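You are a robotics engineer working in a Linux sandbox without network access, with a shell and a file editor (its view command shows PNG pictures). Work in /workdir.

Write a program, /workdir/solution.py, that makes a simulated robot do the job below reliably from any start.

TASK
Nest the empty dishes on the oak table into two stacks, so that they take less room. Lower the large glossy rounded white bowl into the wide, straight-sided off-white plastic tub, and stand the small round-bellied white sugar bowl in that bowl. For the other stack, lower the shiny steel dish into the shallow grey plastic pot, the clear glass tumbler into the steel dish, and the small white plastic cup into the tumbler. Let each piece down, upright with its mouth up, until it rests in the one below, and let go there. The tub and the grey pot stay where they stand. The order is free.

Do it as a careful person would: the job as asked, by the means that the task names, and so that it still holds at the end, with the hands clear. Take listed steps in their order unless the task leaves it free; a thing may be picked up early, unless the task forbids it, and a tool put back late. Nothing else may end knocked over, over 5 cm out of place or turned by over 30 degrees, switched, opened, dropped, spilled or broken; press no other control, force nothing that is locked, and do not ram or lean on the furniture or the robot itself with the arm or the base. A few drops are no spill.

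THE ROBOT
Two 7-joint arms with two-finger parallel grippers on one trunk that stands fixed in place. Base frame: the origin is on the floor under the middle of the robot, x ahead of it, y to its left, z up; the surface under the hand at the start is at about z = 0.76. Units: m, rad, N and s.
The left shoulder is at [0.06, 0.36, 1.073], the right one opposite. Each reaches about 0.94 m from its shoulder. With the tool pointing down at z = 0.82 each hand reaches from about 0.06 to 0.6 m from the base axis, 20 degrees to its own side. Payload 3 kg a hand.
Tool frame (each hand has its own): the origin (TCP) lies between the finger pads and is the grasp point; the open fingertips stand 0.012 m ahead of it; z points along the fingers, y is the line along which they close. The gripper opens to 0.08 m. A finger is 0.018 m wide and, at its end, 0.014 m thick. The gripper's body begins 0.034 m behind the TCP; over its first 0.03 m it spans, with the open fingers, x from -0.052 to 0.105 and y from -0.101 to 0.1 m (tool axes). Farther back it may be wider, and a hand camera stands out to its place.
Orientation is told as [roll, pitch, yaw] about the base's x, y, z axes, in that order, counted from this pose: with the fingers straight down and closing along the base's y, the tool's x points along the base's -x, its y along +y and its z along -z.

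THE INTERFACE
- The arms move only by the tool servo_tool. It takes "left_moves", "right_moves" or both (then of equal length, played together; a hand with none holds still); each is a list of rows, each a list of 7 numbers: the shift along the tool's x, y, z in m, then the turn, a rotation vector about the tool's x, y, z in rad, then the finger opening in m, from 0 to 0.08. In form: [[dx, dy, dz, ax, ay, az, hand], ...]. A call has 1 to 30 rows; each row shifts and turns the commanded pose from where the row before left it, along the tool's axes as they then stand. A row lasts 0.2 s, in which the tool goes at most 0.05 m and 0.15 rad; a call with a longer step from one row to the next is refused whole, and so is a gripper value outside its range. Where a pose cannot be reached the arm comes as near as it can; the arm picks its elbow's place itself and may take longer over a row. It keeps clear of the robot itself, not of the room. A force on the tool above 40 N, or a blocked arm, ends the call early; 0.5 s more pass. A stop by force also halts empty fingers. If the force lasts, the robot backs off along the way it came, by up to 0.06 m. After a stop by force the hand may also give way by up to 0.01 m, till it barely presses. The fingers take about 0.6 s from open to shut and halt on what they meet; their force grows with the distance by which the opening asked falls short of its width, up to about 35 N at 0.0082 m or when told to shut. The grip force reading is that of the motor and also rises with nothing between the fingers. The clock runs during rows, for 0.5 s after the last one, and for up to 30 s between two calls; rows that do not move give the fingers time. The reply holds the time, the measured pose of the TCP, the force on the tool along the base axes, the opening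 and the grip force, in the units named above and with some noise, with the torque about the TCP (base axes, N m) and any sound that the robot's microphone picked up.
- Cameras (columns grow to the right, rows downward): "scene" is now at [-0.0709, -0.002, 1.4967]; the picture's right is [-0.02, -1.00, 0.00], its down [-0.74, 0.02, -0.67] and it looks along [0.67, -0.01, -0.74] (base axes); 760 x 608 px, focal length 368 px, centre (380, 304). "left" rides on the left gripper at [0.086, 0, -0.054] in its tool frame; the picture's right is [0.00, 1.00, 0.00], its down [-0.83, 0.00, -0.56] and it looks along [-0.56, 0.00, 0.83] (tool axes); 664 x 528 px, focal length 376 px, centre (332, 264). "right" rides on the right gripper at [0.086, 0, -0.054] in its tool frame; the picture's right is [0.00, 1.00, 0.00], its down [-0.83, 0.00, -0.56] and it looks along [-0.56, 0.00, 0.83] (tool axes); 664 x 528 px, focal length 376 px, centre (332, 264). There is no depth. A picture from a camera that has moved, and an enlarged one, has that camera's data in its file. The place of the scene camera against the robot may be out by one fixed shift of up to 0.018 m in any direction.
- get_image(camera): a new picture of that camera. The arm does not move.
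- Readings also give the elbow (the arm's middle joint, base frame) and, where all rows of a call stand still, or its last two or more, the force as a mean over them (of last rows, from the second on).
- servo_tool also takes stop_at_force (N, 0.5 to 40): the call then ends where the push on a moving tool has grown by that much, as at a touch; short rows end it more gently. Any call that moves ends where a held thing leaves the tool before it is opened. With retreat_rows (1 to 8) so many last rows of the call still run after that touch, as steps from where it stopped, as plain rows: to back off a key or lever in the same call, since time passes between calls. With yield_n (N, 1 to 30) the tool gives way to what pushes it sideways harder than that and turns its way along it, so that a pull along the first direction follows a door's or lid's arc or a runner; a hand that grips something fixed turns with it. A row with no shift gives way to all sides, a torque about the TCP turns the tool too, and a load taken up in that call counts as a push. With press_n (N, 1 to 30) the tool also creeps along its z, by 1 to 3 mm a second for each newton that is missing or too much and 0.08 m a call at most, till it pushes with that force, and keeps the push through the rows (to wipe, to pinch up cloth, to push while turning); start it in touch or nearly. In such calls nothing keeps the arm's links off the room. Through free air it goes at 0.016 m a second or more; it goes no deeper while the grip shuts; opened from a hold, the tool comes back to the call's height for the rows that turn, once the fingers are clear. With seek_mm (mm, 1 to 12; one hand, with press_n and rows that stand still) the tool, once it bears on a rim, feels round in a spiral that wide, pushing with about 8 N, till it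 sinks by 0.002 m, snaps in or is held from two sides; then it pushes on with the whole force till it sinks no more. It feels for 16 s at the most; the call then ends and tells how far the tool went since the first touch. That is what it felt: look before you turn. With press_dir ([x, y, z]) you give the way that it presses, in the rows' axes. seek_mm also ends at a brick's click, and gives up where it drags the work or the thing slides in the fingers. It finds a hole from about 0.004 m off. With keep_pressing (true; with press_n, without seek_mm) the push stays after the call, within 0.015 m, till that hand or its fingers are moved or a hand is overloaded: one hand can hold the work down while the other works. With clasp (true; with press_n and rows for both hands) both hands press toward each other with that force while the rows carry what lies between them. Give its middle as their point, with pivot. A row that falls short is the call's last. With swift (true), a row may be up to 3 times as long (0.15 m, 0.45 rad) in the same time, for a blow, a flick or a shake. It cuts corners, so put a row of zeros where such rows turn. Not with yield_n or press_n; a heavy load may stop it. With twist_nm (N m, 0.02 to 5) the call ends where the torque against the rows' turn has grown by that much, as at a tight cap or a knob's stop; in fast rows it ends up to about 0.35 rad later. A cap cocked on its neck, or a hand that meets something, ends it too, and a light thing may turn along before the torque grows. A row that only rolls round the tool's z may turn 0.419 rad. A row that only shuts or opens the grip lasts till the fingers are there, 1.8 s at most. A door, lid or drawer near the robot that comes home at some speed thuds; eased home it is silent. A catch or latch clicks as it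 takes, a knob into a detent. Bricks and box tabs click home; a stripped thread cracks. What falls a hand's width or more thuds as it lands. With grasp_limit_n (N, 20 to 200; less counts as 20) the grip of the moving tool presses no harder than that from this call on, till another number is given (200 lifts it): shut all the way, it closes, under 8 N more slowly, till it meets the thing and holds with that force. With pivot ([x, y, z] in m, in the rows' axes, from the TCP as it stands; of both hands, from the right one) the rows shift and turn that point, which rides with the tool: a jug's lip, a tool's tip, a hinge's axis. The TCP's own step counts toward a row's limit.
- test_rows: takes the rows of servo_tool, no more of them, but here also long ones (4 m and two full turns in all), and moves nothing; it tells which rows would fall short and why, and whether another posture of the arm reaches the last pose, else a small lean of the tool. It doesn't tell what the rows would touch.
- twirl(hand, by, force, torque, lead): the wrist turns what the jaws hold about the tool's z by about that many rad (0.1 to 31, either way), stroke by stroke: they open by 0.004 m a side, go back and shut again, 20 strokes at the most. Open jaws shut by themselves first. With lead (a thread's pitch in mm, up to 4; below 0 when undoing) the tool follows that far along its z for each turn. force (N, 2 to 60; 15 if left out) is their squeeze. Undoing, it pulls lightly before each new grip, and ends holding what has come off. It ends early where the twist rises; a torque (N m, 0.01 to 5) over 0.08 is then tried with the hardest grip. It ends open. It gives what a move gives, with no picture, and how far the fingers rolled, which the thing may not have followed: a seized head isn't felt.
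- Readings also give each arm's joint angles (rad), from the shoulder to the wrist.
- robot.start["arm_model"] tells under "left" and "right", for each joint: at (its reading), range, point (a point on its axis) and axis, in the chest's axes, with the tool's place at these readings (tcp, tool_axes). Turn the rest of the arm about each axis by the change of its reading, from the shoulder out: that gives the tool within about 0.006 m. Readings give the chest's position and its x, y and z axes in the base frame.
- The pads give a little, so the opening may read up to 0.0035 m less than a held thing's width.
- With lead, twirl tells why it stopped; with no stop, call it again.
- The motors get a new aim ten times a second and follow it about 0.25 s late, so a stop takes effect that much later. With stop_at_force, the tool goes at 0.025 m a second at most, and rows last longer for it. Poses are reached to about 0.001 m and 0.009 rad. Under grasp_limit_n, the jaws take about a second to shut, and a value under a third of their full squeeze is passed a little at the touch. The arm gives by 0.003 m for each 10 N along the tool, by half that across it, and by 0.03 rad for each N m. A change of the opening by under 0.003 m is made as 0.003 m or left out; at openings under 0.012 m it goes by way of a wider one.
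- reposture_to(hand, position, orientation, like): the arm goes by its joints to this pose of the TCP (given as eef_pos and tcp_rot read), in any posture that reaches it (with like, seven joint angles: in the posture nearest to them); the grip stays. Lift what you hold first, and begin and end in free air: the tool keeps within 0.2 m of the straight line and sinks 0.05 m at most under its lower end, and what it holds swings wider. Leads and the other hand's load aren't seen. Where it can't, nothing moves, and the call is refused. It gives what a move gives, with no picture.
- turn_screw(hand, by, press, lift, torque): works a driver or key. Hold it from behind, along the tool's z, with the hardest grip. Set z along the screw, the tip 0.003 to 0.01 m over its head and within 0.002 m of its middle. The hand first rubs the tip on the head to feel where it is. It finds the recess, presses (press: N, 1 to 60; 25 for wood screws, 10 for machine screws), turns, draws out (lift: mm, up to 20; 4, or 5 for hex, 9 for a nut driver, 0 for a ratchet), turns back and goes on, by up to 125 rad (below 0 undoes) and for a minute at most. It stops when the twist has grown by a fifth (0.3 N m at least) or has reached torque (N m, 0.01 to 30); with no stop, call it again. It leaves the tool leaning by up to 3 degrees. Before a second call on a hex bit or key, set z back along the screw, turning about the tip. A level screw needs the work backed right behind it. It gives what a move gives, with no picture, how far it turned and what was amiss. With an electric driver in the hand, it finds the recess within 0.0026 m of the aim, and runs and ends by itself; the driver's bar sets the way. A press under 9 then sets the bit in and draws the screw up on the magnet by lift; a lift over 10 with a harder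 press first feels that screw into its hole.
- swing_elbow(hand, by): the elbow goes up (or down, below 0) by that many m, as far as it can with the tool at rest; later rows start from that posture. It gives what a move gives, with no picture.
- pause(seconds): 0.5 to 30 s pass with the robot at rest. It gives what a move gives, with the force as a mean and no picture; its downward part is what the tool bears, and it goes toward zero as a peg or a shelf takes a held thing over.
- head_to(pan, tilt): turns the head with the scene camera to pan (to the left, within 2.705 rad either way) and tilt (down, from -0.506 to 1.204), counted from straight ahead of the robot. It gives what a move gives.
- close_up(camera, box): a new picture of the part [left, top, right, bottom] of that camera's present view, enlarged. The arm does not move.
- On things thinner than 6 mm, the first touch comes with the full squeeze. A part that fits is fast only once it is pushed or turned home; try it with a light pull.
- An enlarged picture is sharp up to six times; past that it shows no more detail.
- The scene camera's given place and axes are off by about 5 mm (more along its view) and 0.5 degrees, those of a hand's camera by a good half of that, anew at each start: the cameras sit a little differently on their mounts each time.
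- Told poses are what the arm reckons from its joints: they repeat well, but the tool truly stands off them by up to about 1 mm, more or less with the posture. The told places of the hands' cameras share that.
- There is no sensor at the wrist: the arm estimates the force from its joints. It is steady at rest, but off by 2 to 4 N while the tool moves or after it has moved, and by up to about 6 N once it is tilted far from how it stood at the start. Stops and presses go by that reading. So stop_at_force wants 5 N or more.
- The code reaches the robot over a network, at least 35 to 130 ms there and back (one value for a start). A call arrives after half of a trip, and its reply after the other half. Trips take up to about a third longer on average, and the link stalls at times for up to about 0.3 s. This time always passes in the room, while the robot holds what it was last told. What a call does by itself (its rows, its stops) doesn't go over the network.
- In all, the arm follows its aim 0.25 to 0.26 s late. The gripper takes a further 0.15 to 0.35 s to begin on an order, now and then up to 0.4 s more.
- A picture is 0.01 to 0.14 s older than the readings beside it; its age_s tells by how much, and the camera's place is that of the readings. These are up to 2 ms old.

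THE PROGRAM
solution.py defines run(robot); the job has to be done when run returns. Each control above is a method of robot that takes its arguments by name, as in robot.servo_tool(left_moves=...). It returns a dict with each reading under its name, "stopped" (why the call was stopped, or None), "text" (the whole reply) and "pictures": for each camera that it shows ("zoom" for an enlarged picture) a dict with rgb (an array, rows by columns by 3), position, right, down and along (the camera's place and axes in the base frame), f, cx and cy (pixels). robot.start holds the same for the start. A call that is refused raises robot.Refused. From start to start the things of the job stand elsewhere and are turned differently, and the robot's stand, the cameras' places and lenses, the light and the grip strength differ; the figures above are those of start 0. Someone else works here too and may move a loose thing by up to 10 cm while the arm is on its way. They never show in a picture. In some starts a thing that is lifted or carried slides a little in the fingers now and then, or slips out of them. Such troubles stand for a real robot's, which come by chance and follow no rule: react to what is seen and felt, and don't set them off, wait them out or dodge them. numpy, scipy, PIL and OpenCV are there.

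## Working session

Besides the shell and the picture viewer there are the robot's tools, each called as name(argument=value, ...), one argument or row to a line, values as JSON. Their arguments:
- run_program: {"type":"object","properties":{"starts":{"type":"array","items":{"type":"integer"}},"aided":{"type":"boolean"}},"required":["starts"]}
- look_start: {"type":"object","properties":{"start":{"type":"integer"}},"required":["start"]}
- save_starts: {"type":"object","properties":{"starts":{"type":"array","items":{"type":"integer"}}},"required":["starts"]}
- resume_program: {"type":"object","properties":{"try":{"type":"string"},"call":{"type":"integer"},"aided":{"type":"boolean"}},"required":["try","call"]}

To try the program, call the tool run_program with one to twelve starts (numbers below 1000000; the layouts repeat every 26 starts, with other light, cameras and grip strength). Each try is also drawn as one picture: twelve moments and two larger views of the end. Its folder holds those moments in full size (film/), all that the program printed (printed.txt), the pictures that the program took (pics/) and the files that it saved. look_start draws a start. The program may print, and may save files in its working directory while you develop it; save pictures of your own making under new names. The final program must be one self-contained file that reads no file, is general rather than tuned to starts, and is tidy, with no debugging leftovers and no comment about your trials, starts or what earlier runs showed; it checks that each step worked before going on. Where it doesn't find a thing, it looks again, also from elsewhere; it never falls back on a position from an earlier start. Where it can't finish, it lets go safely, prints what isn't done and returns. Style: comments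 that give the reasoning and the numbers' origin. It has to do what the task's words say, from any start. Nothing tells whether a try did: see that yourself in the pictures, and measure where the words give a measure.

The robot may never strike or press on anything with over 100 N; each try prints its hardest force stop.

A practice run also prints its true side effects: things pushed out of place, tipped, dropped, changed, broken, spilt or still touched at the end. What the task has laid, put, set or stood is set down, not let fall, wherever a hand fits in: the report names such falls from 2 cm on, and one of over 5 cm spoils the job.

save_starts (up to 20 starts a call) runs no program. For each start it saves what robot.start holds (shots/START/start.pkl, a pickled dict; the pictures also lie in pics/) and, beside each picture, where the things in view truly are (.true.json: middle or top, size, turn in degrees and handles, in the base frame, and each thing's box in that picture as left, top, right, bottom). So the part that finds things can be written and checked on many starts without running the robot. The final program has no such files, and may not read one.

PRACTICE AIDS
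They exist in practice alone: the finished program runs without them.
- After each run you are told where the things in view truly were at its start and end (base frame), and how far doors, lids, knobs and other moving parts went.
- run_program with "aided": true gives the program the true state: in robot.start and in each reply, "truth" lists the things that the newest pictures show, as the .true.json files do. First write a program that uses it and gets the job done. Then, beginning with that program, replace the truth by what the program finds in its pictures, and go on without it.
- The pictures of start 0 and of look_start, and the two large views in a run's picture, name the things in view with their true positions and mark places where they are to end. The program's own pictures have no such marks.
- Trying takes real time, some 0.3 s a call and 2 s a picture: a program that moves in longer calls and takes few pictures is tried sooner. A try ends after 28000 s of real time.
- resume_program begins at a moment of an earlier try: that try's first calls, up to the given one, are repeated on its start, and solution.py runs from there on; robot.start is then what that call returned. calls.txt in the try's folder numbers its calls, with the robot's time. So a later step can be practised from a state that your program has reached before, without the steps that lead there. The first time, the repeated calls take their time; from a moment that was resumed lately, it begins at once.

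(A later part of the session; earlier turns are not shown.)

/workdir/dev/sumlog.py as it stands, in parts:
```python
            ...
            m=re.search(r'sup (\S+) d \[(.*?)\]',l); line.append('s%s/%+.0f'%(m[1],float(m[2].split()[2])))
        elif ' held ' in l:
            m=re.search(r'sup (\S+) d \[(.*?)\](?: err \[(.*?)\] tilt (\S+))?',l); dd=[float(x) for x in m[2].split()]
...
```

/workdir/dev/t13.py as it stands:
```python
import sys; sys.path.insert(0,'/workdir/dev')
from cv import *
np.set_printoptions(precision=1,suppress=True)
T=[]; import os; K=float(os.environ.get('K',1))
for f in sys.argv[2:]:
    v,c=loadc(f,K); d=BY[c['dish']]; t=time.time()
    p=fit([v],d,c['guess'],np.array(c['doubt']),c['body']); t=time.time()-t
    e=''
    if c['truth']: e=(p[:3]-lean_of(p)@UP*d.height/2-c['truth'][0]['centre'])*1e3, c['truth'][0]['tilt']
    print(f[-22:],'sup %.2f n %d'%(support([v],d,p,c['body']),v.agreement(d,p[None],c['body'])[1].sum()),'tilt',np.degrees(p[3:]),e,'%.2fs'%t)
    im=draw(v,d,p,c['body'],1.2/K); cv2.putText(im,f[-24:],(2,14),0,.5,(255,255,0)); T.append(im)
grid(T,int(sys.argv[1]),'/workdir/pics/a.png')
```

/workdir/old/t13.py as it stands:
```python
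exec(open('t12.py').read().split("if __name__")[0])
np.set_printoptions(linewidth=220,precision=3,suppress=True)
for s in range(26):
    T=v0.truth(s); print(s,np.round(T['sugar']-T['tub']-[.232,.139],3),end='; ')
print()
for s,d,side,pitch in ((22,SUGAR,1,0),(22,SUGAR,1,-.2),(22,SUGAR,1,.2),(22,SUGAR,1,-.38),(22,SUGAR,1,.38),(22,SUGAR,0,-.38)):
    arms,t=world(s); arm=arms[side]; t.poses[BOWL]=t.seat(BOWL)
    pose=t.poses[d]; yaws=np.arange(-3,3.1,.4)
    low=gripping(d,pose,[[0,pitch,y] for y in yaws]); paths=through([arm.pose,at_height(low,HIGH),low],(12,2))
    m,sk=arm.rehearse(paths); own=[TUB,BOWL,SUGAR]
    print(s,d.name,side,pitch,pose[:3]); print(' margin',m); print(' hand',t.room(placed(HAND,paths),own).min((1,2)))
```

run_program(
  starts=[224,225,226,227,228,230,231,232,233],
  aided=true,
)

```text
start 224: the program ran to its end; ended at 436 s after 229 calls; force stops 0; side effects: none; picture: runs/023_start224/film.png
truly, at the start (base frame, m): bowl middle [0.512, -0.185, 0.805], turned 2.0 degrees; white tub top [0.429, -0.39, 0.763], turned -90.0 degrees; sugar bowl middle [0.796, 0.021, 0.792], turned 162.0 degrees; desk bowl top [0.512, -0.185, 0.764], turned 2.0 degrees; coin dish middle [0.658, 0.212, 0.778], turned 164.0 degrees; shelf lid top [0.531, -0.013, 0.764], turned 85.0 degrees; tumbler middle [0.478, 0.297, 0.806], turned 125.0 degrees; coin dish top [0.658, 0.212, 0.762], turned 164.0 degrees; plastic cup middle [0.376, 0.105, 0.805], turned -148.0 degrees; shelf tumbler top [0.478, 0.297, 0.772], turned 125.0 degrees; cleaner bottle middle [0.661, -0.251, 0.84], turned -80.0 degrees; big carton left flap middle [0.75, -0.476, 1.035], turned to 140.8 degrees (shut 0.0, open 260.0); silver tinsel bag middle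 [0.644, -0.364, 0.817]; plastic pot middle [0.531, -0.013, 0.78], turned 85.0 degrees; screwdriver middle [0.297, -0.265, 0.768], turned -86.0 degrees; plastic tub middle [0.429, -0.39, 0.798], turned -90.0 degrees
truly, at the end (base frame, m): bowl middle [0.429, -0.389, 0.824], turned -39.0 degrees; white tub top [0.429, -0.389, 0.763], turned -90.0 degrees; sugar bowl middle [0.43, -0.391, 0.815], turned 179.0 degrees; desk bowl top [0.43, -0.389, 0.783], turned -39.0 degrees; coin dish middle [0.531, -0.014, 0.782], turned 164.0 degrees; shelf lid top [0.531, -0.013, 0.764], turned 85.0 degrees; tumbler middle [0.531, -0.013, 0.814], turned 125.0 degrees; coin dish top [0.531, -0.014, 0.766], turned 164.0 degrees; plastic cup middle [0.532, -0.011, 0.825], turned -149.0 degrees; shelf tumbler top [0.531, -0.013, 0.78], turned 125.0 degrees; big carton left flap middle [0.75, -0.476, 1.035], turned to 140.8 degrees (shut 0.0, open 260.0); plastic tub middle [0.429, -0.389, 0.798], turned -90.0 degrees; small speaker middle [0.57, -0.458, 0.815], turned -90.0 degrees; silver tinsel bag middle [0.644, -0.364, 0.817]; screwdriver middle [0.297, -0.265, 0.768], turned -86.0 degrees
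truly, parts that move: big carton left flap turns from 0 (shut) to 260 (open) degrees: 140.8 at the start, 140.8 to 140.8 on the way, 140.8 at the end
Looking again: the bowl isn't where it was.

start 225: the program ran to its end; ended at 358 s after 201 calls; force stops 0; side effects: none; picture: runs/023_start225/film.png
truly, at the start (base frame, m): bowl middle [0.55, -0.13, 0.805], turned -90.0 degrees; white tub top [0.479, -0.39, 0.763], turned -90.0 degrees; sugar bowl middle [0.89, -0.103, 0.792], turned -155.0 degrees; desk bowl top [0.55, -0.13, 0.764], turned -90.0 degrees; coin dish middle [0.648, 0.264, 0.778], turned -112.0 degrees; shelf lid top [0.447, 0.187, 0.764], turned -29.0 degrees; tumbler middle [0.493, 0.375, 0.806], turned -165.0 degrees; coin dish top [0.648, 0.264, 0.762], turned -112.0 degrees; plastic cup middle [0.576, 0.048, 0.805], turned -141.0 degrees; shelf tumbler top [0.493, 0.375, 0.772], turned -165.0 degrees; plastic pot middle [0.447, 0.187, 0.78], turned -29.0 degrees; cleaner bottle middle [0.711, -0.251, 0.84], turned -80.0 degrees; screwdriver middle [0.347, -0.265, 0.768], turned -86.0 degrees; paper sheet middle [0.343, -0.191, 0.76], its own corners [[0.26, -0.343, 0.76], [0.44, -0.335, 0.76], [0.427, -0.039, 0.764], [0.247, -0.046, 0.76]], 100% lying open; silver tinsel bag middle [0.694, -0.364, 0.817]; plastic tub middle [0.479, -0.39, 0.798], turned -90.0 degrees
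truly, at the end (base frame, m): bowl middle [0.477, -0.39, 0.824], turned -142.0 degrees; white tub top [0.477, -0.39, 0.763], turned -90.0 degrees; sugar bowl middle [0.478, -0.391, 0.815], turned -120.0 degrees; desk bowl top [0.478, -0.39, 0.782], turned -142.0 degrees; coin dish middle [0.447, 0.187, 0.782], turned -111.0 degrees; tumbler middle [0.448, 0.188, 0.814], turned -164.0 degrees; plastic cup middle [0.447, 0.19, 0.825], turned -141.0 degrees; plastic tub middle [0.477, -0.39, 0.798], turned -90.0 degrees; small speaker middle [0.62, -0.458, 0.815], turned -90.0 degrees; big carton left flap middle [0.8, -0.476, 1.035], turned to 140.8 degrees (shut 0.0, open 260.0); screwdriver middle [0.347, -0.265, 0.768], turned -86.0 degrees
truly, parts that move: big carton left flap turns from 0 (shut) to 260 (open) degrees: 140.8 at the start, 140.8 to 140.8 on the way, 140.8 at the end

start 226: the program ran to its end; ended at 471 s after 263 calls; force stops 0; side effects: none; picture: runs/023_start226/film.png
truly, at the start (base frame, m): bowl middle [0.65, -0.18, 0.805], turned -90.0 degrees; white tub top [0.579, -0.44, 0.763], turned -90.0 degrees; sugar bowl middle [0.797, 0.011, 0.792], turned -177.0 degrees; desk bowl top [0.65, -0.18, 0.764], turned -90.0 degrees; coin dish middle [0.76, 0.307, 0.778], turned -160.0 degrees; shelf lid top [0.67, 0.02, 0.764], turned -90.0 degrees; tumbler middle [0.558, 0.153, 0.806], turned -78.0 degrees; coin dish top [0.76, 0.307, 0.762], turned -160.0 degrees; plastic cup middle [0.426, 0.066, 0.805], turned -101.0 degrees; shelf tumbler top [0.558, 0.153, 0.772], turned -78.0 degrees; paper sheet middle [0.443, -0.241, 0.76], its own corners [[0.36, -0.393, 0.76], [0.54, -0.385, 0.76], [0.527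, -0.089, 0.764], [0.347, -0.096, 0.76]], 100% lying open; screwdriver middle [0.448, -0.315, 0.768], turned -86.0 degrees; plastic pot middle [0.67, 0.02, 0.78], turned -90.0 degrees; cleaner bottle middle [0.811, -0.301, 0.84], turned -80.0 degrees; plastic tub middle [0.579, -0.44, 0.798], turned -90.0 degrees
truly, at the end (base frame, m): bowl middle [0.579, -0.439, 0.824], turned -90.0 degrees; sugar bowl middle [0.58, -0.439, 0.815], turned -176.0 degrees; coin dish middle [0.67, 0.02, 0.782], turned -159.0 degrees; shelf lid top [0.67, 0.02, 0.764], turned -90.0 degrees; tumbler middle [0.666, 0.022, 0.814], turned -69.0 degrees; coin dish top [0.67, 0.02, 0.766], turned -159.0 degrees; plastic cup middle [0.668, 0.024, 0.825], turned -86.0 degrees; shelf tumbler top [0.667, 0.022, 0.78], turned -69.0 degrees; plastic tub middle [0.579, -0.439, 0.798], turned -90.0 degrees; screwdriver middle [0.448, -0.315, 0.768], turned -86.0 degrees
truly, parts that move: big carton left flap turns from 0 (shut) to 260 (open) degrees: 140.8 at the start, 140.8 to 140.8 on the way, 140.8 at the end
Looking again: the right hand was stopped: stopped in row 8 (right hand): the held thing left the tool; the commanded pose is now the measured one.
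Looking again: the steel dish isn't where it was.

start 227: the program ran to its end; ended at 364 s after 201 calls; force stops 0; side effects: none; picture: runs/023_start227/film.png
truly, at the start (base frame, m): bowl middle [0.674, -0.151, 0.805], turned -95.0 degrees; white tub top [0.479, -0.44, 0.763], turned -90.0 degrees; sugar bowl middle [0.885, 0.035, 0.792], turned 127.0 degrees; desk bowl top [0.674, -0.151, 0.764], turned -95.0 degrees; coin dish middle [0.582, 0.32, 0.778], turned 110.0 degrees; shelf lid top [0.708, 0.102, 0.764], turned -172.0 degrees; tumbler middle [0.326, 0.226, 0.806], turned 44.0 degrees; coin dish top [0.582, 0.32, 0.762], turned 110.0 degrees; plastic cup middle [0.446, 0.025, 0.805], turned 45.0 degrees; cleaner bottle middle [0.711, -0.301, 0.84], turned -80.0 degrees; big carton left flap middle [0.8, -0.526, 1.035], turned to 140.8 degrees (shut 0.0, open 260.0); silver tinsel bag middle [0.694, -0.414, 0.817]; small speaker middle [0.62, -0.508, 0.815], turned -90.0 degrees; plastic tub middle [0.479, -0.44, 0.798], turned -90.0 degrees
truly, at the end (base frame, m): bowl middle [0.476, -0.437, 0.824], turned -91.0 degrees; white tub top [0.476, -0.437, 0.763], turned -91.0 degrees; sugar bowl middle [0.478, -0.438, 0.815], turned 135.0 degrees; desk bowl top [0.477, -0.438, 0.783], turned -91.0 degrees; coin dish middle [0.708, 0.103, 0.782], turned 110.0 degrees; shelf lid top [0.709, 0.102, 0.764], turned -172.0 degrees; tumbler middle [0.71, 0.104, 0.814], turned 35.0 degrees; coin dish top [0.708, 0.103, 0.766], turned 110.0 degrees; plastic cup middle [0.709, 0.102, 0.825], turned 46.0 degrees; shelf tumbler top [0.71, 0.104, 0.78], turned 35.0 degrees; plastic tub middle [0.476, -0.437, 0.798], turned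 -91.0 degrees; small speaker middle [0.62, -0.508, 0.815], turned -90.0 degrees; screwdriver middle [0.347, -0.315, 0.768], turned -86.0 degrees; big carton left flap middle [0.8, -0.526, 1.035], turned to 140.8 degrees (shut 0.0, open 260.0)
truly, parts that move: big carton left flap turns from 0 (shut) to 260 (open) degrees: 140.8 at the start, 140.8 to 140.8 on the way, 140.8 at the end

start 228: the program ran to its end; ended at 346 s after 193 calls; force stops 0; side effects: none; picture: runs/023_start228/film.png
truly, at the start (base frame, m): bowl middle [0.5, -0.165, 0.805], turned 72.0 degrees; white tub top [0.429, -0.39, 0.763], turned -90.0 degrees; sugar bowl middle [0.798, -0.185, 0.792], turned -83.0 degrees; desk bowl top [0.5, -0.165, 0.764], turned 72.0 degrees; coin dish middle [0.651, 0.24, 0.778], turned -96.0 degrees; shelf lid top [0.609, 0.032, 0.764], turned -101.0 degrees; tumbler middle [0.511, 0.184, 0.806], turned 54.0 degrees; coin dish top [0.651, 0.24, 0.762], turned -96.0 degrees; plastic cup middle [0.386, 0.036, 0.805], turned -102.0 degrees; shelf tumbler top [0.511, 0.184, 0.772], turned 54.0 degrees; big carton left flap middle [0.75, -0.476, 1.035], turned to 140.8 degrees (shut 0.0, open 260.0); cleaner bottle middle [0.661, -0.251, 0.84], turned -80.0 degrees; silver tinsel bag middle [0.644, -0.364, 0.817]; plastic pot middle [0.609, 0.032, 0.78], turned -101.0 degrees; small speaker middle [0.57, -0.458, 0.815], turned -90.0 degrees; plastic tub middle [0.429, -0.39, 0.798], turned -90.0 degrees
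truly, at the end (base frame, m): bowl middle [0.427, -0.39, 0.824], turned 87.0 degrees; white tub top [0.427, -0.39, 0.763], turned -93.0 degrees; sugar bowl middle [0.429, -0.388, 0.815], turned -83.0 degrees; desk bowl top [0.427, -0.391, 0.782], turned 87.0 degrees; coin dish middle [0.61, 0.032, 0.782], turned -97.0 degrees; shelf lid top [0.61, 0.031, 0.764], turned -101.0 degrees; tumbler middle [0.61, 0.033, 0.814], turned 55.0 degrees; coin dish top [0.61, 0.032, 0.766], turned -97.0 degrees; plastic cup middle [0.609, 0.033, 0.825], turned -102.0 degrees; shelf tumbler top [0.61, 0.033, 0.78], turned 55.0 degrees; big carton left flap middle [0.75, -0.476, 1.035], turned to 140.8 degrees (shut 0.0, open 260.0); plastic tub middle [0.427, -0.39, 0.798], turned -93.0 degrees; small speaker middle [0.57, -0.458, 0.815], turned -90.0 degrees; silver tinsel bag middle [0.644, -0.364, 0.817]; screwdriver middle [0.297, -0.265, 0.768], turned -86.0 degrees
truly, parts that move: big carton left flap turns from 0 (shut) to 260 (open) degrees: 140.8 at the start, 140.8 to 140.8 on the way, 140.8 at the end

start 230: the program ran to its end; ended at 412 s after 228 calls; force stops 0; side effects: none; picture: runs/023_start230/film.png
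truly, at the start (base frame, m): bowl middle [0.514, -0.094, 0.805], turned 84.0 degrees; white tub top [0.429, -0.29, 0.763], turned -90.0 degrees; sugar bowl middle [0.778, -0.129, 0.792], turned -57.0 degrees; desk bowl top [0.514, -0.094, 0.764], turned 84.0 degrees; coin dish middle [0.74, 0.424, 0.778], turned 147.0 degrees; shelf lid top [0.66, 0.208, 0.764], turned -10.0 degrees; tumbler middle [0.503, 0.2, 0.806], turned 8.0 degrees; coin dish top [0.74, 0.424, 0.762], turned 147.0 degrees; plastic cup middle [0.345, 0.319, 0.805], turned 98.0 degrees; cleaner bottle middle [0.661, -0.151, 0.84], turned -80.0 degrees; silver tinsel bag middle [0.644, -0.264, 0.817]; big carton left flap middle [0.75, -0.376, 1.035], turned to 140.8 degrees (shut 0.0, open 260.0); plastic pot middle [0.66, 0.208, 0.78], turned -10.0 degrees; small speaker middle [0.57, -0.358, 0.815], turned -90.0 degrees; pompom bag middle [0.915, -0.165, 0.81]; glue bottle middle [0.941, -0.051, 0.81], turned -90.0 degrees
truly, at the end (base frame, m): bowl middle [0.428, -0.291, 0.824], turned 87.0 degrees; white tub top [0.428, -0.29, 0.763], turned -93.0 degrees; sugar bowl middle [0.428, -0.29, 0.815], turned -46.0 degrees; desk bowl top [0.429, -0.291, 0.783], turned 87.0 degrees; coin dish middle [0.66, 0.208, 0.782], turned 148.0 degrees; shelf lid top [0.66, 0.208, 0.764], turned -10.0 degrees; tumbler middle [0.659, 0.207, 0.814], turned 6.0 degrees; coin dish top [0.66, 0.208, 0.766], turned 148.0 degrees; plastic cup middle [0.662, 0.209, 0.825], turned 97.0 degrees; shelf tumbler top [0.659, 0.207, 0.78], turned 6.0 degrees; big carton left flap middle [0.75, -0.376, 1.035], turned to 140.8 degrees (shut 0.0, open 260.0); small speaker middle [0.57, -0.358, 0.815], turned -90.0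 degrees; plastic tub middle [0.428, -0.29, 0.798], turned -93.0 degrees
truly, parts that move: big carton left flap turns from 0 (shut) to 260 (open) degrees: 140.8 at the start, 140.8 to 140.8 on the way, 140.8 at the end
Looking again: the tumbler isn't where it was.

start 231: the program ran to its end; ended at 360 s after 201 calls; force stops 0; side effects: none; picture: runs/023_start231/film.png
truly, at the start (base frame, m): bowl middle [0.568, -0.193, 0.805], turned 3.0 degrees; white tub top [0.479, -0.39, 0.763], turned -90.0 degrees; sugar bowl middle [0.821, -0.148, 0.792], turned 11.0 degrees; desk bowl top [0.568, -0.193, 0.764], turned 3.0 degrees; coin dish middle [0.654, 0.33, 0.778], turned 143.0 degrees; shelf lid top [0.497, 0.088, 0.764], turned -175.0 degrees; tumbler middle [0.356, 0.3, 0.806], turned -19.0 degrees; coin dish top [0.654, 0.33, 0.762], turned 143.0 degrees; plastic cup middle [0.296, 0.005, 0.805], turned -21.0 degrees; cleaner bottle middle [0.711, -0.251, 0.84], turned -80.0 degrees; screwdriver middle [0.347, -0.265, 0.768], turned -86.0 degrees; paper sheet middle [0.343, -0.191, 0.76], its own corners [[0.26, -0.343, 0.76], [0.44, -0.335, 0.76], [0.427, -0.039, 0.764], [0.247, -0.046, 0.76]], 100% lying open; silver tinsel bag middle [0.694, -0.364, 0.817]; plastic tub middle [0.479, -0.39, 0.798], turned -90.0 degrees; plastic pot middle [0.497, 0.088, 0.78], turned -175.0 degrees; small speaker middle [0.62, -0.458, 0.815], turned -90.0 degrees
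truly, at the end (base frame, m): bowl middle [0.479, -0.389, 0.824], turned 14.0 degrees; white tub top [0.479, -0.389, 0.763], turned -89.0 degrees; sugar bowl middle [0.478, -0.387, 0.815], turned 44.0 degrees; desk bowl top [0.479, -0.389, 0.782], turned 14.0 degrees; coin dish middle [0.498, 0.09, 0.782], turned 143.0 degrees; tumbler middle [0.499, 0.09, 0.814], turned -19.0 degrees; plastic cup middle [0.499, 0.092, 0.825], turned 2.0 degrees; plastic tub middle [0.479, -0.389, 0.798], turned -89.0 degrees; small speaker middle [0.62, -0.458, 0.815], turned -90.0 degrees; big carton left flap middle [0.8, -0.476, 1.035], turned to 140.8 degrees (shut 0.0, open 260.0); screwdriver middle [0.348, -0.265, 0.768], turned -86.0 degrees
truly, parts that move: big carton left flap turns from 0 (shut) to 260 (open) degrees: 140.8 at the start, 140.8 to 140.8 on the way, 140.8 at the end

start 232: the program ran to its end; ended at 424 s after 225 calls; force stops 0; side effects: none; picture: runs/023_start232/film.png
truly, at the start (base frame, m): bowl middle [0.55, -0.23, 0.805], turned -90.0 degrees; white tub top [0.479, -0.49, 0.763], turned -90.0 degrees; sugar bowl middle [0.879, -0.241, 0.792], turned -132.0 degrees; desk bowl top [0.55, -0.23, 0.764], turned -90.0 degrees; coin dish middle [0.627, 0.239, 0.778], turned -145.0 degrees; shelf lid top [0.537, -0.061, 0.764], turned 91.0 degrees; tumbler middle [0.296, 0.227, 0.806], turned -5.0 degrees; coin dish top [0.627, 0.239, 0.762], turned -145.0 degrees; plastic cup middle [0.314, -0.009, 0.805], turned -63.0 degrees; cleaner bottle middle [0.711, -0.351, 0.84], turned -80.0 degrees; plastic pot middle [0.537, -0.061, 0.78], turned 91.0 degrees; silver tinsel bag middle [0.694, -0.464, 0.817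]; screwdriver middle [0.347, -0.365, 0.768], turned -86.0 degrees; paper sheet middle [0.343, -0.291, 0.76], its own corners [[0.26, -0.443, 0.76], [0.44, -0.435, 0.76], [0.427, -0.139, 0.764], [0.247, -0.146, 0.76]], 100% lying open; plastic tub middle [0.479, -0.49, 0.798], turned -90.0 degrees
truly, at the end (base frame, m): bowl middle [0.479, -0.488, 0.824], turned -67.0 degrees; white tub top [0.478, -0.488, 0.763], turned -93.0 degrees; sugar bowl middle [0.477, -0.488, 0.815], turned 32.0 degrees; desk bowl top [0.479, -0.489, 0.783], turned -67.0 degrees; coin dish middle [0.538, -0.061, 0.782], turned -145.0 degrees; shelf lid top [0.537, -0.061, 0.764], turned 91.0 degrees; tumbler middle [0.537, -0.062, 0.814], turned -5.0 degrees; coin dish top [0.538, -0.061, 0.766], turned -145.0 degrees; plastic cup middle [0.536, -0.06, 0.825], turned -62.0 degrees; shelf tumbler top [0.537, -0.062, 0.78], turned -5.0 degrees; plastic tub middle [0.478, -0.488, 0.798], turned -93.0 degrees; screwdriver middle [0.347, -0.365, 0.768], turned -86.0 degrees; small speaker middle [0.62, -0.558, 0.815], turned -90.0 degrees; big carton left flap middle [0.8, -0.576, 1.035], turned to 140.8 degrees (shut 0.0, open 260.0); paper sheet middle [0.343, -0.291, 0.76], its own corners [[0.26, -0.443, 0.76], [0.44, -0.435, 0.76], [0.427, -0.139, 0.764], [0.247, -0.146, 0.76]], 100% lying open
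truly, parts that move: big carton left flap turns from 0 (shut) to 260 (open) degrees: 140.8 at the start, 140.8 to 140.8 on the way, 140.8 at the end
Looking again: the sugar bowl isn't where it was.

start 233: the program ran to its end; ended at 368 s after 199 calls; force stops 0; side effects: none; picture: runs/023_start233/film.png
truly, at the start (base frame, m): bowl middle [0.548, -0.226, 0.805], turned -19.0 degrees; white tub top [0.479, -0.44, 0.763], turned -90.0 degrees; sugar bowl middle [0.845, -0.231, 0.792], turned 176.0 degrees; desk bowl top [0.548, -0.226, 0.764], turned -19.0 degrees; coin dish middle [0.772, 0.127, 0.778], turned -108.0 degrees; shelf lid top [0.565, 0.041, 0.764], turned 87.0 degrees; tumbler middle [0.429, 0.281, 0.806], turned -147.0 degrees; coin dish top [0.772, 0.127, 0.762], turned -108.0 degrees; plastic cup middle [0.319, 0.068, 0.805], turned 48.0 degrees; cleaner bottle middle [0.711, -0.301, 0.84], turned -80.0 degrees; silver tinsel bag middle [0.694, -0.414, 0.817]; plastic pot middle [0.565, 0.041, 0.78], turned 87.0 degrees; big carton left flap middle [0.8, -0.526, 1.035], turned to 140.8 degrees (shut 0.0, open 260.0); screwdriver middle [0.347, -0.315, 0.768], turned -86.0 degrees; plastic tub middle [0.479, -0.44, 0.798], turned -90.0 degrees; paper sheet middle [0.343, -0.241, 0.76], its own corners [[0.26, -0.393, 0.76], [0.44, -0.385, 0.76], [0.427, -0.089, 0.764], [0.247, -0.096, 0.76]], 100% lying open
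truly, at the end (base frame, m): bowl middle [0.476, -0.436, 0.824], turned -13.0 degrees; white tub top [0.475, -0.436, 0.763], turned -90.0 degrees; sugar bowl middle [0.474, -0.436, 0.815], turned 176.0 degrees; desk bowl top [0.476, -0.437, 0.783], turned -13.0 degrees; coin dish middle [0.565, 0.041, 0.782], turned -107.0 degrees; tumbler middle [0.562, 0.038, 0.814], turned -148.0 degrees; plastic cup middle [0.559, 0.039, 0.825], turned 33.0 degrees; shelf tumbler top [0.562, 0.038, 0.78], turned -148.0 degrees; plastic tub middle [0.475, -0.436, 0.798], turned -90.0 degrees; small speaker middle [0.62, -0.508, 0.815], turned -90.0 degrees; screwdriver middle [0.347, -0.315, 0.768], turned -86.0 degrees; big carton left flap middle [0.8, -0.526, 1.035], turned to 140.8 degrees (shut 0.0, open 260.0)
truly, parts that move: big carton left flap turns from 0 (shut) to 260 (open) degrees: 140.8 at the start, 140.8 to 140.8 on the way, 140.8 at the end
```

```bash
cd /workdir
python dev/sumlog.py runs/023* | sed -e 's/ s0\.[0-9]*\/[+-][0-9]*$//' -e 's/ H([^)]*) H/ H/' | cut -c1-170
```

```text
== runs/023_start224

  [25 bowl l p0. h0.860 c0.06: 0.53 0.01NO 
    >>> Looking again: the bowl isn't where it was. S:bowl0.06 
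  [55 steel l p-0.38 h0.870 c1.14: 0.54 0.49 H(0.44 dz+0.9 t1.0/0) 0.54 T+0.0 s0.44/-0 s0.45/+2 
  [77 tumbler l p0. h0.855 c0.15: 0.51 0.48 H(0.47 dz-0.3 t0.2/0) 0.50 T+2.2 s0.51/+2 s0.51/+2 
  [100 cup r p0. h0.885 c0.00: 0.44 0.42 H(0.40 dz-0.4 t0.4/1) 0.46 T+2.0 s0.42/+1 s0.42/+1 
  [122 bowl l p0. h0.860 c0.12: 0.55 0.49 H(0.48 dz-4.1 t3.0/2) 0.44 T+14.3 T+14.5 T+11.7 T+11.7 T+0.1 s0.44/+0 s0.54/+2 
  [167 sugar l p-0.2 h0.785 c0.44 VIA: 0.50 0.47 H(0.48 dz+0.6 t1.0/0) T+1.2 
  [188 sugar r p0. h0.895 c0.88: 0.48 0.50 H(0.39 dz-0.6 t0.9/0) 0.43 T-1.3 s0.52/-2
== runs/023_start225

  [26 bowl r p0. h0.860 c0.07: 0.58 0.52 H(0.44 dz-5.5 t3.6/1) 0.35 T+15.0 T+15.0 T+11.3 T+11.1 T+0.1 s0.48/+2 s0.54/+0 
  [70 sugar r p-0.55 h0.785 c1.69 VIA: 0.49 0.32 H(0.42 dz+0.2 t2.0/1) T+0.4 
  [90 sugar r p0. h0.895 c0.33: 0.49 0.39 H(0.35 dz+0.1 t0.7/1) 0.48 T-1.6 s0.56/-0 s0.57/-1 
  [112 steel l p0. h0.825 c0.13: 0.56 0.49 H(0.45 dz+0.3 t1.2/1) 0.51 T+2.0 s0.47/-0 s0.49/-2 
  [134 tumbler l p0. h0.825 c0.18: 0.47 0.46 H(0.48 dz+1.7 t1.3/1) 0.53 T+3.8 T+3.9 s0.50/+3 s0.51/+2 
  [157 cup r p0. h0.885 c0.00: 0.43 0.46 H(0.40 dz+0.3 t1.3/1) 0.50 T+2.4 s0.43/+2
== runs/023_start226Traceback (most recent call last):
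  File "/workdir/dev/sumlog.py", line 13, in <module>
    m=re.search(r'sup (\S+) d \[(.*?)\](?: err \[(.*?)\] tilt (\S+))?',l); dd=[float(x) for x in m[2].split()]
                                                                                                 ~^^^
TypeError: 'NoneType' object is not subscriptable
```

```bash
cd /workdir && sed -i "s/elif ' held ' in l:/elif ']   held ' in l:/" dev/sumlog.py && python dev/sumlog.py runs/023_start22[678] runs/023_start23* | sed -e 's/ s0\.[0-9]*\/[+-][0-9]* *$//' -e 's/ H([^)]*) H/ H/' | cut -c1-150; grep -n -B8 -A12 "MOVE FAILED" runs/023_start226/log.txt | cut -c1-210
```

```text
== runs/023_start226

  [25 bowl r p0. h0.860 c0.01: 0.58 0.52 
    [34 62s]   MOVE FAILED [ 0.6339 -0.1017  0.942  -0.135   0.      0.2   ] [ 0.6338 -0.1018  0.9319 -0.138  -0.002   0.203 ] [ 0.403  0.417  0.054  
    >>> Looking again: the right hand was stopped: stopped in row 8 (right hand): the held thing left the tool; the commanded pose is now the measured
  [70 steel l p0. h0.835 c2.59: 0.53 -0.01NO 
    >>> Looking again: the steel dish isn't where it was. S:steel-0.02 
  [101 bowl r p0. h0.860 c0.02: 0.57 0.49 H(0.43 dz-1.8 t1.0/0) 0.38 T+8.0 T+7.2 T+12.7 T+12.5 T+2.9 s0.46/+3
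  [134 sugar l p-0.2 h0.850 c0.55 VIA: 0.52 0.44 H(0.42 dz+1.7 t0.3/0) T+1.5 
  [155 sugar r p0. h0.900 c0.03: 0.51 0.44 H(0.42 dz+1.2 t1.1/1) 0.52 T-1.6 s0.52/-3
  [177 steel l p0. h0.825 c0.03: 0.56 0.52 H(0.50 dz+1.8 t0.2/0) 0.47 T+1.3 s0.44/-1
  [199 tumbler l p0. h0.825 c0.00: 0.53 0.47 H(0.51 dz+2.4 t0.2/0) 0.51 T+4.2 s0.50/+3
  [221 cup l p0. h0.885 c0.00: 0.47 0.44 H(0.44 dz+2.2 t0.5/1) 0.50 T+4.0 T+4.0 s0.43/+2
== runs/023_start227

  [24 bowl r p0. h0.915 c0.33: 0.58 0.45 H(0.47 dz-2.6 t2.4/2) 0.36 T+15.1 T+14.9 T+13.4 T+13.4 T+0.9 s0.48/+2
  [71 sugar l p0.55 h0.785 c2.54 VIA: 0.49 0.49 H(0.49 dz+0.5 t0.5/1) T+2.2 
  [92 sugar r p0. h0.895 c0.15: 0.48 0.46 H(0.39 dz+0.9 t0.6/0) 0.45 T+0.7 s0.53/-1
  [114 steel l p0. h0.825 c0.00: 0.53 0.50 H(0.48 dz+0.9 t0.4/0) 0.54 T+0.9 s0.44/-1
  [136 tumbler r p-0.2 h0.825 c0.42: 0.48 0.44 H(0.48 dz-0.9 t1.5/1) 0.47 T+1.4 s0.53/+2
  [159 cup l p0. h0.885 c0.00: 0.44 0.46 H(0.49 dz+1.8 t0.7/1) 0.52 T+3.1 T+3.3 s0.44/+3
== runs/023_start228

  [25 bowl l p0. h0.860 c0.00: 0.58 0.49 H(0.49 dz-2.0 t4.2/1) 0.38 T+16.1 T+15.3 T+0.8 s0.46/+2
  [65 sugar r p0. h0.905 c0.23 VIA: 0.52 0.52 H(0.38 dz+0.0 t0.6/0) T+0.1 
  [85 sugar r p0. h0.900 c0.91: 0.51 0.47 H(0.39 dz-0.4 t1.5/0) 0.39 T-1.6 s0.53/-3
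  [107 steel l p0. h0.825 c0.05: 0.56 0.51 H(0.52 dz+1.2 t0.5/0) 0.48 T+0.5 s0.45/+0
  [129 tumbler l p0. h0.825 c0.00: 0.52 0.49 H(0.47 dz+1.2 t0.5/0) 0.55 T+2.5 s0.50/+2
  [151 cup l p0. h0.885 c0.00: 0.46 0.43 H(0.47 dz+2.0 t0.1/0) 0.47 T+3.4 T+3.3 s0.46/+2
== runs/023_start230

  [27 bowl l p0. h0.860 c0.00: 0.57 0.53 H(0.54 dz-0.5 t0.6/1) 0.43 T+14.0 T+13.5 T+4.4 T+2.9 s0.50/+2
  [66 sugar r p0. h0.895 c2.89 VIA: 0.51 0.42 H(0.44 dz+0.1 t0.5/0) T+0.2 
  [87 sugar l p0. h0.895 c0.04: 0.49 0.44 H(0.45 dz+0.3 t0.9/1) 0.53 T-0.5 s0.53/-0
  [110 steel l p0. h0.825 c0.03: 0.53 0.48 H(0.49 dz-0.3 t0.7/0) 0.49 T-0.4 s0.43/-0
  [132 tumbler l p0. h0.825 c0.00: 0.50 0.07NO 
    >>> Looking again: the tumbler isn't where it was. S:tumbler0.04 
  [163 tumbler l p0. h0.825 c0.17: 0.52 0.50 H(0.51 dz-0.3 t1.3/0) 0.46 T+1.6 s0.51/+2
  [185 cup r p-0.38 h0.885 c0.78: 0.45 0.46 H(0.48 dz+1.1 t0.7/0) 0.51 T+3.4 T+3.4 s0.45/+1
== runs/023_start231

  [25 bowl r p0. h0.860 c0.02: 0.56 0.53 H(0.49 dz-0.6 t1.5/1) 0.42 T+14.7 T+14.5 T+10.2 T+10.1 T-1.1 s0.48/+0
  [71 sugar r p0.2 h0.785 c0.88 VIA: 0.46 0.46 H(0.42 dz-0.7 t1.3/0) T-0.8 
  [92 sugar r p0. h0.895 c0.20: 0.50 0.44 H(0.38 dz-1.2 t0.7/0) 0.48 T-0.5 s0.53/-0
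  [114 steel l p0. h0.825 c0.00: 0.55 0.49 H(0.48 dz+1.2 t0.2/1) 0.47 T+1.0 s0.48/-0
  [137 tumbler r p0. h0.825 c0.00: 0.52 0.48 H(0.54 dz+0.3 t0.8/0) 0.51 T+1.9 s0.51/+1
  [159 cup r p0. h0.885 c0.05: 0.43 0.38 H(0.37 dz-1.1 t1.1/1) 0.47 T+0.6 s0.46/+0
== runs/023_start232

  [25 bowl r p0. h0.860 c0.04: 0.56 0.35 H(0.49 dz-5.3 t4.8/2) 0.40 T+9.3 T+9.2 T+9.7 T+9.6 T+6.9 T+6.4 T+2.1 s0.30/+9
  [64 sugar r p-0.38 h0.785 c0.79 VIA: 0.50 0.00NO 
    >>> Looking again: the sugar bowl isn't where it was. S:sugar0.02 
  [95 steel l p0. h0.825 c0.00: 0.54 0.51 H(0.50 dz+1.8 t0.2/0) 0.50 T+1.1 s0.45/+0
  [117 tumbler r p0. h0.825 c0.12: 0.40 0.43 H(0.54 dz-0.4 t0.4/1) 0.49 T+1.5 s0.48/+0
  [139 cup l p0. h0.885 c0.04: 0.40 0.42 H(0.35 dz+2.2 t0.2/0) 0.44 T+3.5 T+3.5 s0.45/+2
  [163 sugar r p0.2 h0.785 c0.77 VIA: 0.52 0.52 H(0.57 dz+0.5 t0.8/1) T+0.1 
  [184 sugar r p0. h0.905 c0.22: 0.49 0.52 H(0.38 dz+0.5 t1.4/0) 0.40 T-7.6 s0.51/-8
== runs/023_start233

  [26 bowl r p0. h0.860 c0.03: 0.57 0.52 H(0.43 dz-6.4 t3.0/1) 0.41 T+14.3 T+13.9 T+12.9 T+12.8 T-1.3 s0.41/-0
  [68 sugar r p-0.2 h0.910 c1.44 VIA: 0.53 0.42 H(0.41 dz-0.3 t0.8/0) T+0.1 
  [89 sugar r p0. h0.895 c0.16: 0.52 0.45 H(0.40 dz-0.5 t0.5/0) 0.45 T+0.2 s0.52/-0
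  [111 steel l p0. h0.825 c0.00: 0.57 0.51 H(0.48 dz+0.7 t0.7/1) 0.53 T+0.0 s0.43/+2
  [133 tumbler r p0. h0.825 c0.00: 0.49 0.48 H(0.47 dz-0.2 t1.3/1) 0.49 T+0.5 s0.51/+1
  [156 cup r p0. h0.885 c0.00: 0.48 0.42 H(0.41 dz-0.4 t0.1/0) 0.50 T+1.9 s0.47/+2
9-[25 35s] ROUTE bowl right [-0.135  0.     0.2  ] 0.2 lift 0.860 cost 0.01 None 0.9s [ 0.122 -0.517 -0.283  2.272 -0.162  1.614 -0.096]
10-[26 48s]   grip 0.04 -> 0.04 0.0 F [0.2, 0.4, -0.6]
11-[28 53s]   move r [ 0.634 -0.101  0.97  -0.135  0.     0.2  ] off [ 1.  -0.  -0.2] F [0.2, -0.7, 1.3] op 0.04 
12-[29 53s]   confirm bowl 1 sup 0.58 shown 1.00 d [ 0.1 -0.4  1.1  0.   0. ] err [ 0.5 -0.9  1.1] tilt 0.0/0 
13-[30 58s]   move r [ 0.634 -0.102  0.867 -0.135  0.     0.2  ] off [ 0.8 -0.8  0.5] F [0.6, -0.3, 0.9] op 0.04 
14-[31 58s]   confirm bowl 1 sup 0.52 shown 0.44 d [-0.6  0.1  1.2  0.   0. ] err [-0.1 -0.8  1.2] tilt 0.0/0 
15-[32 60s]   move r [ 0.634 -0.102  0.842 -0.135  0.     0.2  ] off [-0.4 -0.2 -0.5] F [-0.3, 0.1, 1.3] op 0.04 
16-[33 61s]   grip 0.0 -> 0.004 22.1 F [-0.3, -0.2, 0.8]
17:[34 62s]   MOVE FAILED [ 0.6339 -0.1017  0.942  -0.135   0.      0.2   ] [ 0.6338 -0.1018  0.9319 -0.138  -0.002   0.203 ] [ 0.403  0.417  0.054  1.864 -0.199  0.904  0.375] stopped in row 8 (right hand): th
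18-[35 64s]   move r [ 0.634 -0.102  0.933 -0.138 -0.002  0.203] off [0.3 0.  0. ] F [-0.1, 0.0, -0.5] op 0.0 
19-[36 65s]   grip 0.04 -> 0.04 0.0 F [-0.1, 0.0, -0.4]
20->>> Looking again: the right hand was stopped: stopped in row 8 (right hand): the held thing left the tool; the commanded pose is now the measured one.
21-[37 66s]   move r [ 0.634 -0.102  0.97  -0.138  0.     0.203] off [-0.5 -0.4  0.1] F [0.3, 0.0, 0.2] op 0.04 
22-[59 100s]   confirm sugar bowl 9 sup 0.48 shown 0.00 d [-0.3 -0.2  0.5  1.7 -1.1] err [-0.1 -0.3  1. ] tilt 0.1/0 (old) 
23-[59 100s]   confirm bowl 9 sup 0.06 shown 0.00 d [ 0.6  8.2  0.9 -3.2 14.1] err [ 10.9 -38.7   0.9] tilt 0.8/0 (old) NO
24-[59 100s]   seat bowl sup 0.46 d [ -0.9  -0.9 -32.5   6.2   6.2] err [ -61.4 -307.7  -14.5] tilt 0.5/0 (old)
25-[59 100s]   seat bowl sup 0.46 d [ -0.6  -1.1 -32.2  10.6  23.4] err [ -61.8 -307.7  -14.2] tilt 1.5/0 (old)
26-[59 100s]   confirm tub 9 sup 0.49 shown 0.00 d [-0.6 -0.   0.7  1.3 -2.7] err [-0.6 -1.   0.7] tilt 0.2/0 (old) 
27-[59 100s]   confirm cup 9 sup 0.43 shown 0.00 d [-0.  -0.2  1.2 -0.1 -0.6] err [ 0.1 -0.6  1.2] tilt 0.0/0 (old) 
28-[59 100s]   confirm tumbler 9 sup 0.42 shown 0.44 d [-0.   0.4  0.9 -6.  -5.1] err [-0.1 -0.2  0.9] tilt 0.5/0 (old) 
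29-[59 100s]   confirm steel dish 9 sup 0.43 shown 0.30 d [  0.1  -0.3   1.1 -12.7  -0.3] err [-0.5  0.2  0.8] tilt 0.7/0 (old) 
```

```bash
cd /workdir && grep -h "grip 0.0 ->" runs/01[5-7]*/log.txt runs/023*/log.txt | awk '{print $6,$7}' | tr '\n' ';'; echo; grep "grip 0.0 ->" runs/015_start213/log.txt runs/023_start226/log.txt; grep -A1 "seat bowl" runs/023_start232/log.txt | cut -c1-160; python dev/t13.py 2 runs/023_start232/c0*seat_bowl.pkl runs/023_start225/c0*seat_bowl.pkl
```

```text
0.0056 26.2;0.0049 40.1;0.0039 30.2;0.0039 29.5;0.0043 44.0;0.0056 38.9;0.0053 36.5;0.004 36.2;0.0039 29.4;0.004 43.8;0.0043 44.3;0.0039 20.9;0.006 39.7;0.0047 41.1;0.004 33.0;0.004 25.9;0.0051 35.3;0.0039 34.4;0.0056 21.8;0.0039 23.4;0.0038 31.2;0.0039 23.7;0.004 22.4;0.004 22.1;0.0053 22.0;0.004 31.8;0.0039 21.0;0.0043 35.3;0.0038 30.2;0.0039 28.3;0.0038 37.2;
runs/015_start213/log.txt:[218 305s]   grip 0.0 -> 0.0053 36.5 F [-0.9, 0.5, 0.4]
runs/015_start213/log.txt:[254 363s]   grip 0.0 -> 0.004 36.2 F [-0.4, 0.8, -0.2]
runs/023_start226/log.txt:[33 61s]   grip 0.0 -> 0.004 22.1 F [-0.3, -0.2, 0.8]
runs/023_start226/log.txt:[109 188s]   grip 0.0 -> 0.0053 22.0 F [0.2, 0.0, 2.1]
[60 105s]   seat bowl sup 0.30 d [-1.   3.1  9.4 -0.1 -1.9] err [-1.2  0.4  0.4] tilt 0.1/5
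[60 105s]   seat bowl sup 0.43 d [ -1.1   2.9   8.6 -53.9 -42.8] err [ 0.5 -2.2 -0.3] tilt 3.9/5
[64 109s] ROUTE sugar bowl right [ 0.   -0.38 -0.4 ] 0.0 lift 0.785 cost 0.79 [0.58  0.09  0.825 0.    0.   ] 2.7s [ 0.019 -0.504 -0.199  2.269 -0.129  1.614 -0
232/c060_seat_bowl.pkl sup 0.43 n 93 tilt [-3.1 -2.5] (array([ 0.5, -2.2, -0.3]), 5) 0.02s
225/c055_seat_bowl.pkl sup 0.54 n 84 tilt [-2.  -1.2] (array([ 0.3, -0.7, -0.8]), 1) 0.02s
```

View /workdir/pics/a.png

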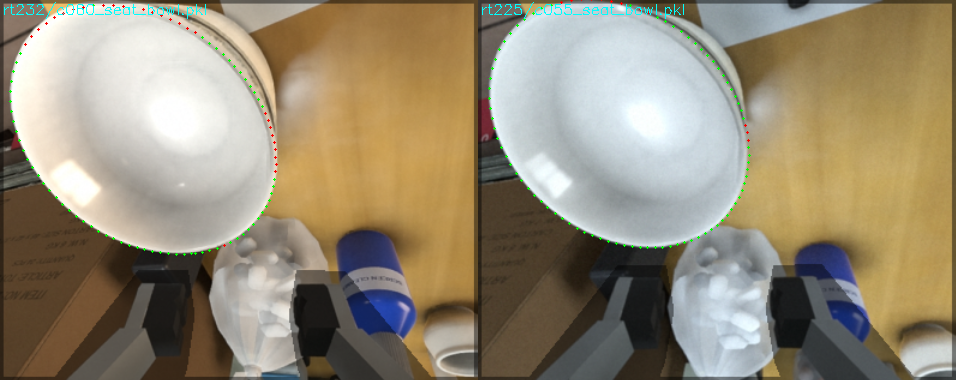

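```bash
cd /workdir && sed -n '/ROUTE bowl/,/ROUTE sugar/p' runs/023_start232/log.txt | head -42 | cut -c1-150; grep "bowl" runs/023_start232/log.txt | grep -v sugar | tail -4 | cut -c1-150; grep -h "seat bowl" runs/017*/log.txt runs/023*/log.txt | awk 'NR%2==0{print $NF}' | tr '\n' ' '
```

```text
[25 36s] ROUTE bowl right [-0.135  0.    -0.6  ] -0.4 lift 0.860 cost 0.04 None 1.0s [ 0.058 -0.513 -0.229  2.276 -0.141  1.611 -0.119]
[26 49s]   grip 0.04 -> 0.04 0.1 F [-0.1, -1.5, -1.5]
[28 54s]   move r [ 0.596 -0.164  0.97  -0.135  0.    -0.6  ] off [ 0.8 -0.   0.4] F [-0.9, -2.2, 0.7] op 0.04 
[29 54s]   confirm bowl 1 sup 0.56 shown 1.00 d [-0.3  0.1  0.2  0.   0. ] err [-0.2 -0.3  0.2] tilt 0.0/0 
[30 59s]   move r [ 0.595 -0.164  0.867 -0.135  0.    -0.6  ] off [0.4 0.3 1.1] F [-0.3, -1.1, -0.9] op 0.04 
[31 59s]   confirm bowl 1 sup 0.35 shown 0.44 d [ 0.8 -4.4 -0.3  0.   0. ] err [ 0.6 -4.6 -0.3] tilt 0.0/0 
[32 60s]   move r [ 0.596 -0.168  0.868 -0.135  0.    -0.6  ] off [-0.1 -0.1 -0.1] F [-0.1, -1.0, 0.5] op 0.04 
[33 62s]   move r [ 0.596 -0.168  0.842 -0.135  0.    -0.6  ] off [ 0.1  0.  -0.2] F [0.9, -1.0, -1.0] op 0.04 
[34 63s]   grip 0.0 -> 0.0039 28.3 F [0.8, -2.1, -1.9]
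[35 66s]   move r [ 0.596 -0.168  0.942 -0.135  0.    -0.6  ] off [ 0.8 -0.3  0.6] F [0.6, -0.5, -3.8] op 0.0039 
[36 68s]   move r [ 0.511 -0.417  0.942 -0.135  0.    -0.4  ] off [-0.1  0.5  0.7] F [-0.5, -2.6, -3.1] op 0.0039 
[37 68s]   held bowl sup 0.41 d [ 2.9 -0.2  0.7 -0.4 17.4] err [ 0.2 -0.5 -1. ] tilt 1.0/2
[37 68s]   held bowl sup 0.49 d [ 4.7 -3.5 -5.3 57.8 61.2] err [ 0.  -1.2 -6.9] tilt 4.8/2
[38 68s]   confirm tub 1 sup 0.40 shown 0.44 d [-0.5  0.2  0.   0.   0. ] err [-0.3 -0.7 -0.5] tilt 0.0/0 
[39 70s]   move r [ 0.506 -0.413  0.943 -0.171 -0.077 -0.399] off [0.7 0.3 0. ] F [-0.3, -1.7, -6.7] op 0.0039 
[40 73s]   move r [ 0.506 -0.413  0.884 -0.171 -0.077 -0.399] off [-0.6 -0.6 -0.2] F [0.4, -1.3, -2.0] op 0.0039 
[41 76s]   move r [ 0.506 -0.413  0.842 -0.171 -0.077 -0.399] off [ 0.1 -0.2 29.3] F [-1.6, -0.7, -2.6] op 0.0039 TOUCH
[42 77s]   move r [ 0.506 -0.413  0.842 -0.171 -0.077 -0.399] off [-0.4  0.1 29.2] F [0.7, -0.6, -2.7] op 0.0039 TOUCH
[43 78s]   move r [ 0.505 -0.413  0.886 -0.176 -0.08  -0.399] off [ 0.  -0.2 -0.1] F [-0.6, -2.2, -4.3] op 0.0039 
[44 80s]   move r [ 0.512 -0.416  0.886 -0.171 -0.077 -0.485] off [ 0.1 -0.3 -0.2] F [-2.6, -1.0, -5.1] op 0.0039 
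[45 81s]   move r [ 0.512 -0.416  0.884 -0.171 -0.077 -0.485] off [ 0.2 -0.1 -0.3] F [0.5, 0.3, -4.2] op 0.0039 
[46 84s]   move r [ 0.512 -0.416  0.842 -0.171 -0.077 -0.485] off [-0.1  0.3 29.7] F [-0.2, -1.3, -1.9] op 0.0039 TOUCH
[47 85s]   move r [ 0.512 -0.416  0.842 -0.171 -0.077 -0.485] off [-0.5  0.8 29.6] F [-1.0, -2.1, -3.5] op 0.0039 TOUCH
[48 86s]   move r [ 0.512 -0.415  0.886 -0.173 -0.079 -0.489] off [-0.1 -0.9 -0.4] F [1.1, -0.9, -3.6] op 0.0039 
[49 88s]   move r [ 0.502 -0.412  0.886 -0.171 -0.077 -0.347] off [-0.  -0.2  0.4] F [0.0, -0.6, -3.8] op 0.0039 
[50 89s]   move r [ 0.502 -0.412  0.884 -0.171 -0.077 -0.347] off [ 0.3 -0.  -0. ] F [-2.0, -0.7, -3.8] op 0.0039 
[51 92s]   move r [ 0.502 -0.412  0.842 -0.171 -0.077 -0.347] off [-0.5  0.6 26.9] F [-0.4, 0.7, -2.9] op 0.0039 TOUCH
[52 93s]   move r [ 0.502 -0.412  0.842 -0.171 -0.077 -0.347] off [-0.6  0.2 26.4] F [-0.3, -2.5, -3.8] op 0.0039 TOUCH
[53 95s]   move r [ 0.501 -0.412  0.886 -0.173 -0.084 -0.349] off [ 0.3  0.1 -0.5] F [0.0, -0.9, -4.5] op 0.0039 
[54 96s]   move r [ 0.499 -0.411  0.885 -0.171 -0.077 -0.313] off [ 0.2 -0.2  0.1] F [-1.2, 0.4, -3.4] op 0.0039 
[55 97s]   move r [ 0.499 -0.411  0.884 -0.171 -0.077 -0.313] off [-0.5 -0.4  0.6] F [-0.6, -1.0, -4.5] op 0.0039 
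[56 100s]   move r [ 0.499 -0.411  0.842 -0.171 -0.077 -0.313] off [-0.1  1.  22.1] F [1.3, -0.1, -2.4] op 0.0039 TOUCH
[57 101s]   move r [ 0.499 -0.41   0.865 -0.173 -0.075 -0.313] off [ 0.1 -0.4  0.1] F [0.8, -0.5, -2.3] op 0.0039 
[58 103s]   grip 0.04 -> 0.0399 0.0 F [1.1, -0.1, 0.6]
[59 105s]   move r [ 0.499 -0.41   0.97  -0.173 -0.075 -0.313] off [ 0.5 -0.4 -0.3] F [-0.3, -0.7, -1.2] op 0.0399 
[60 105s]   seat bowl sup 0.30 d [-1.   3.1  9.4 -0.1 -1.9] err [-1.2  0.4  0.4] tilt 0.1/5
[60 105s]   seat bowl sup 0.43 d [ -1.1   2.9   8.6 -53.9 -42.8] err [ 0.5 -2.2 -0.3] tilt 3.9/5
[64 109s] ROUTE sugar bowl right [ 0.   -0.38 -0.4 ] 0.0 lift 0.785 cost 0.79 [0.58  0.09  0.825 0.    0.   ] 2.7s [ 0.019 -0.504 -0.199  2.269 -0.129
[94 162s] survey {'scene': [5, 6, 5, -5, -5, 1], 'left': [0, 2, -2, 2, 2, 0], 'right': [-1, -4, 4, 3, -1, -2]} nested ['bowl'] missing []
[94 162s]     bowl [ 0.4762 -0.4858  0.8766] err [-2.8  2.2 -0.4] tilt 0.0/5 (old)
[196 376s]   confirm bowl 1 sup 0.40 shown 0.65 d [ 1.4 -3.   0.   0.   0. ] err [-1.4 -0.7 -0.4] tilt 0.0/5 
[225 424s]     bowl [ 0.4776 -0.4887  0.8766] err [-1.4 -0.7  7.6] tilt 0.0/2 (old)
1.4/2 1.3/1 1.3/1 1.4/1 1.5/1 1.8/1 2.1/2 2.3/1 (old) 2.6/0 2.4/2 1.9/2 1.6/1 1.0/1 3.9/5 3.0/1 
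```

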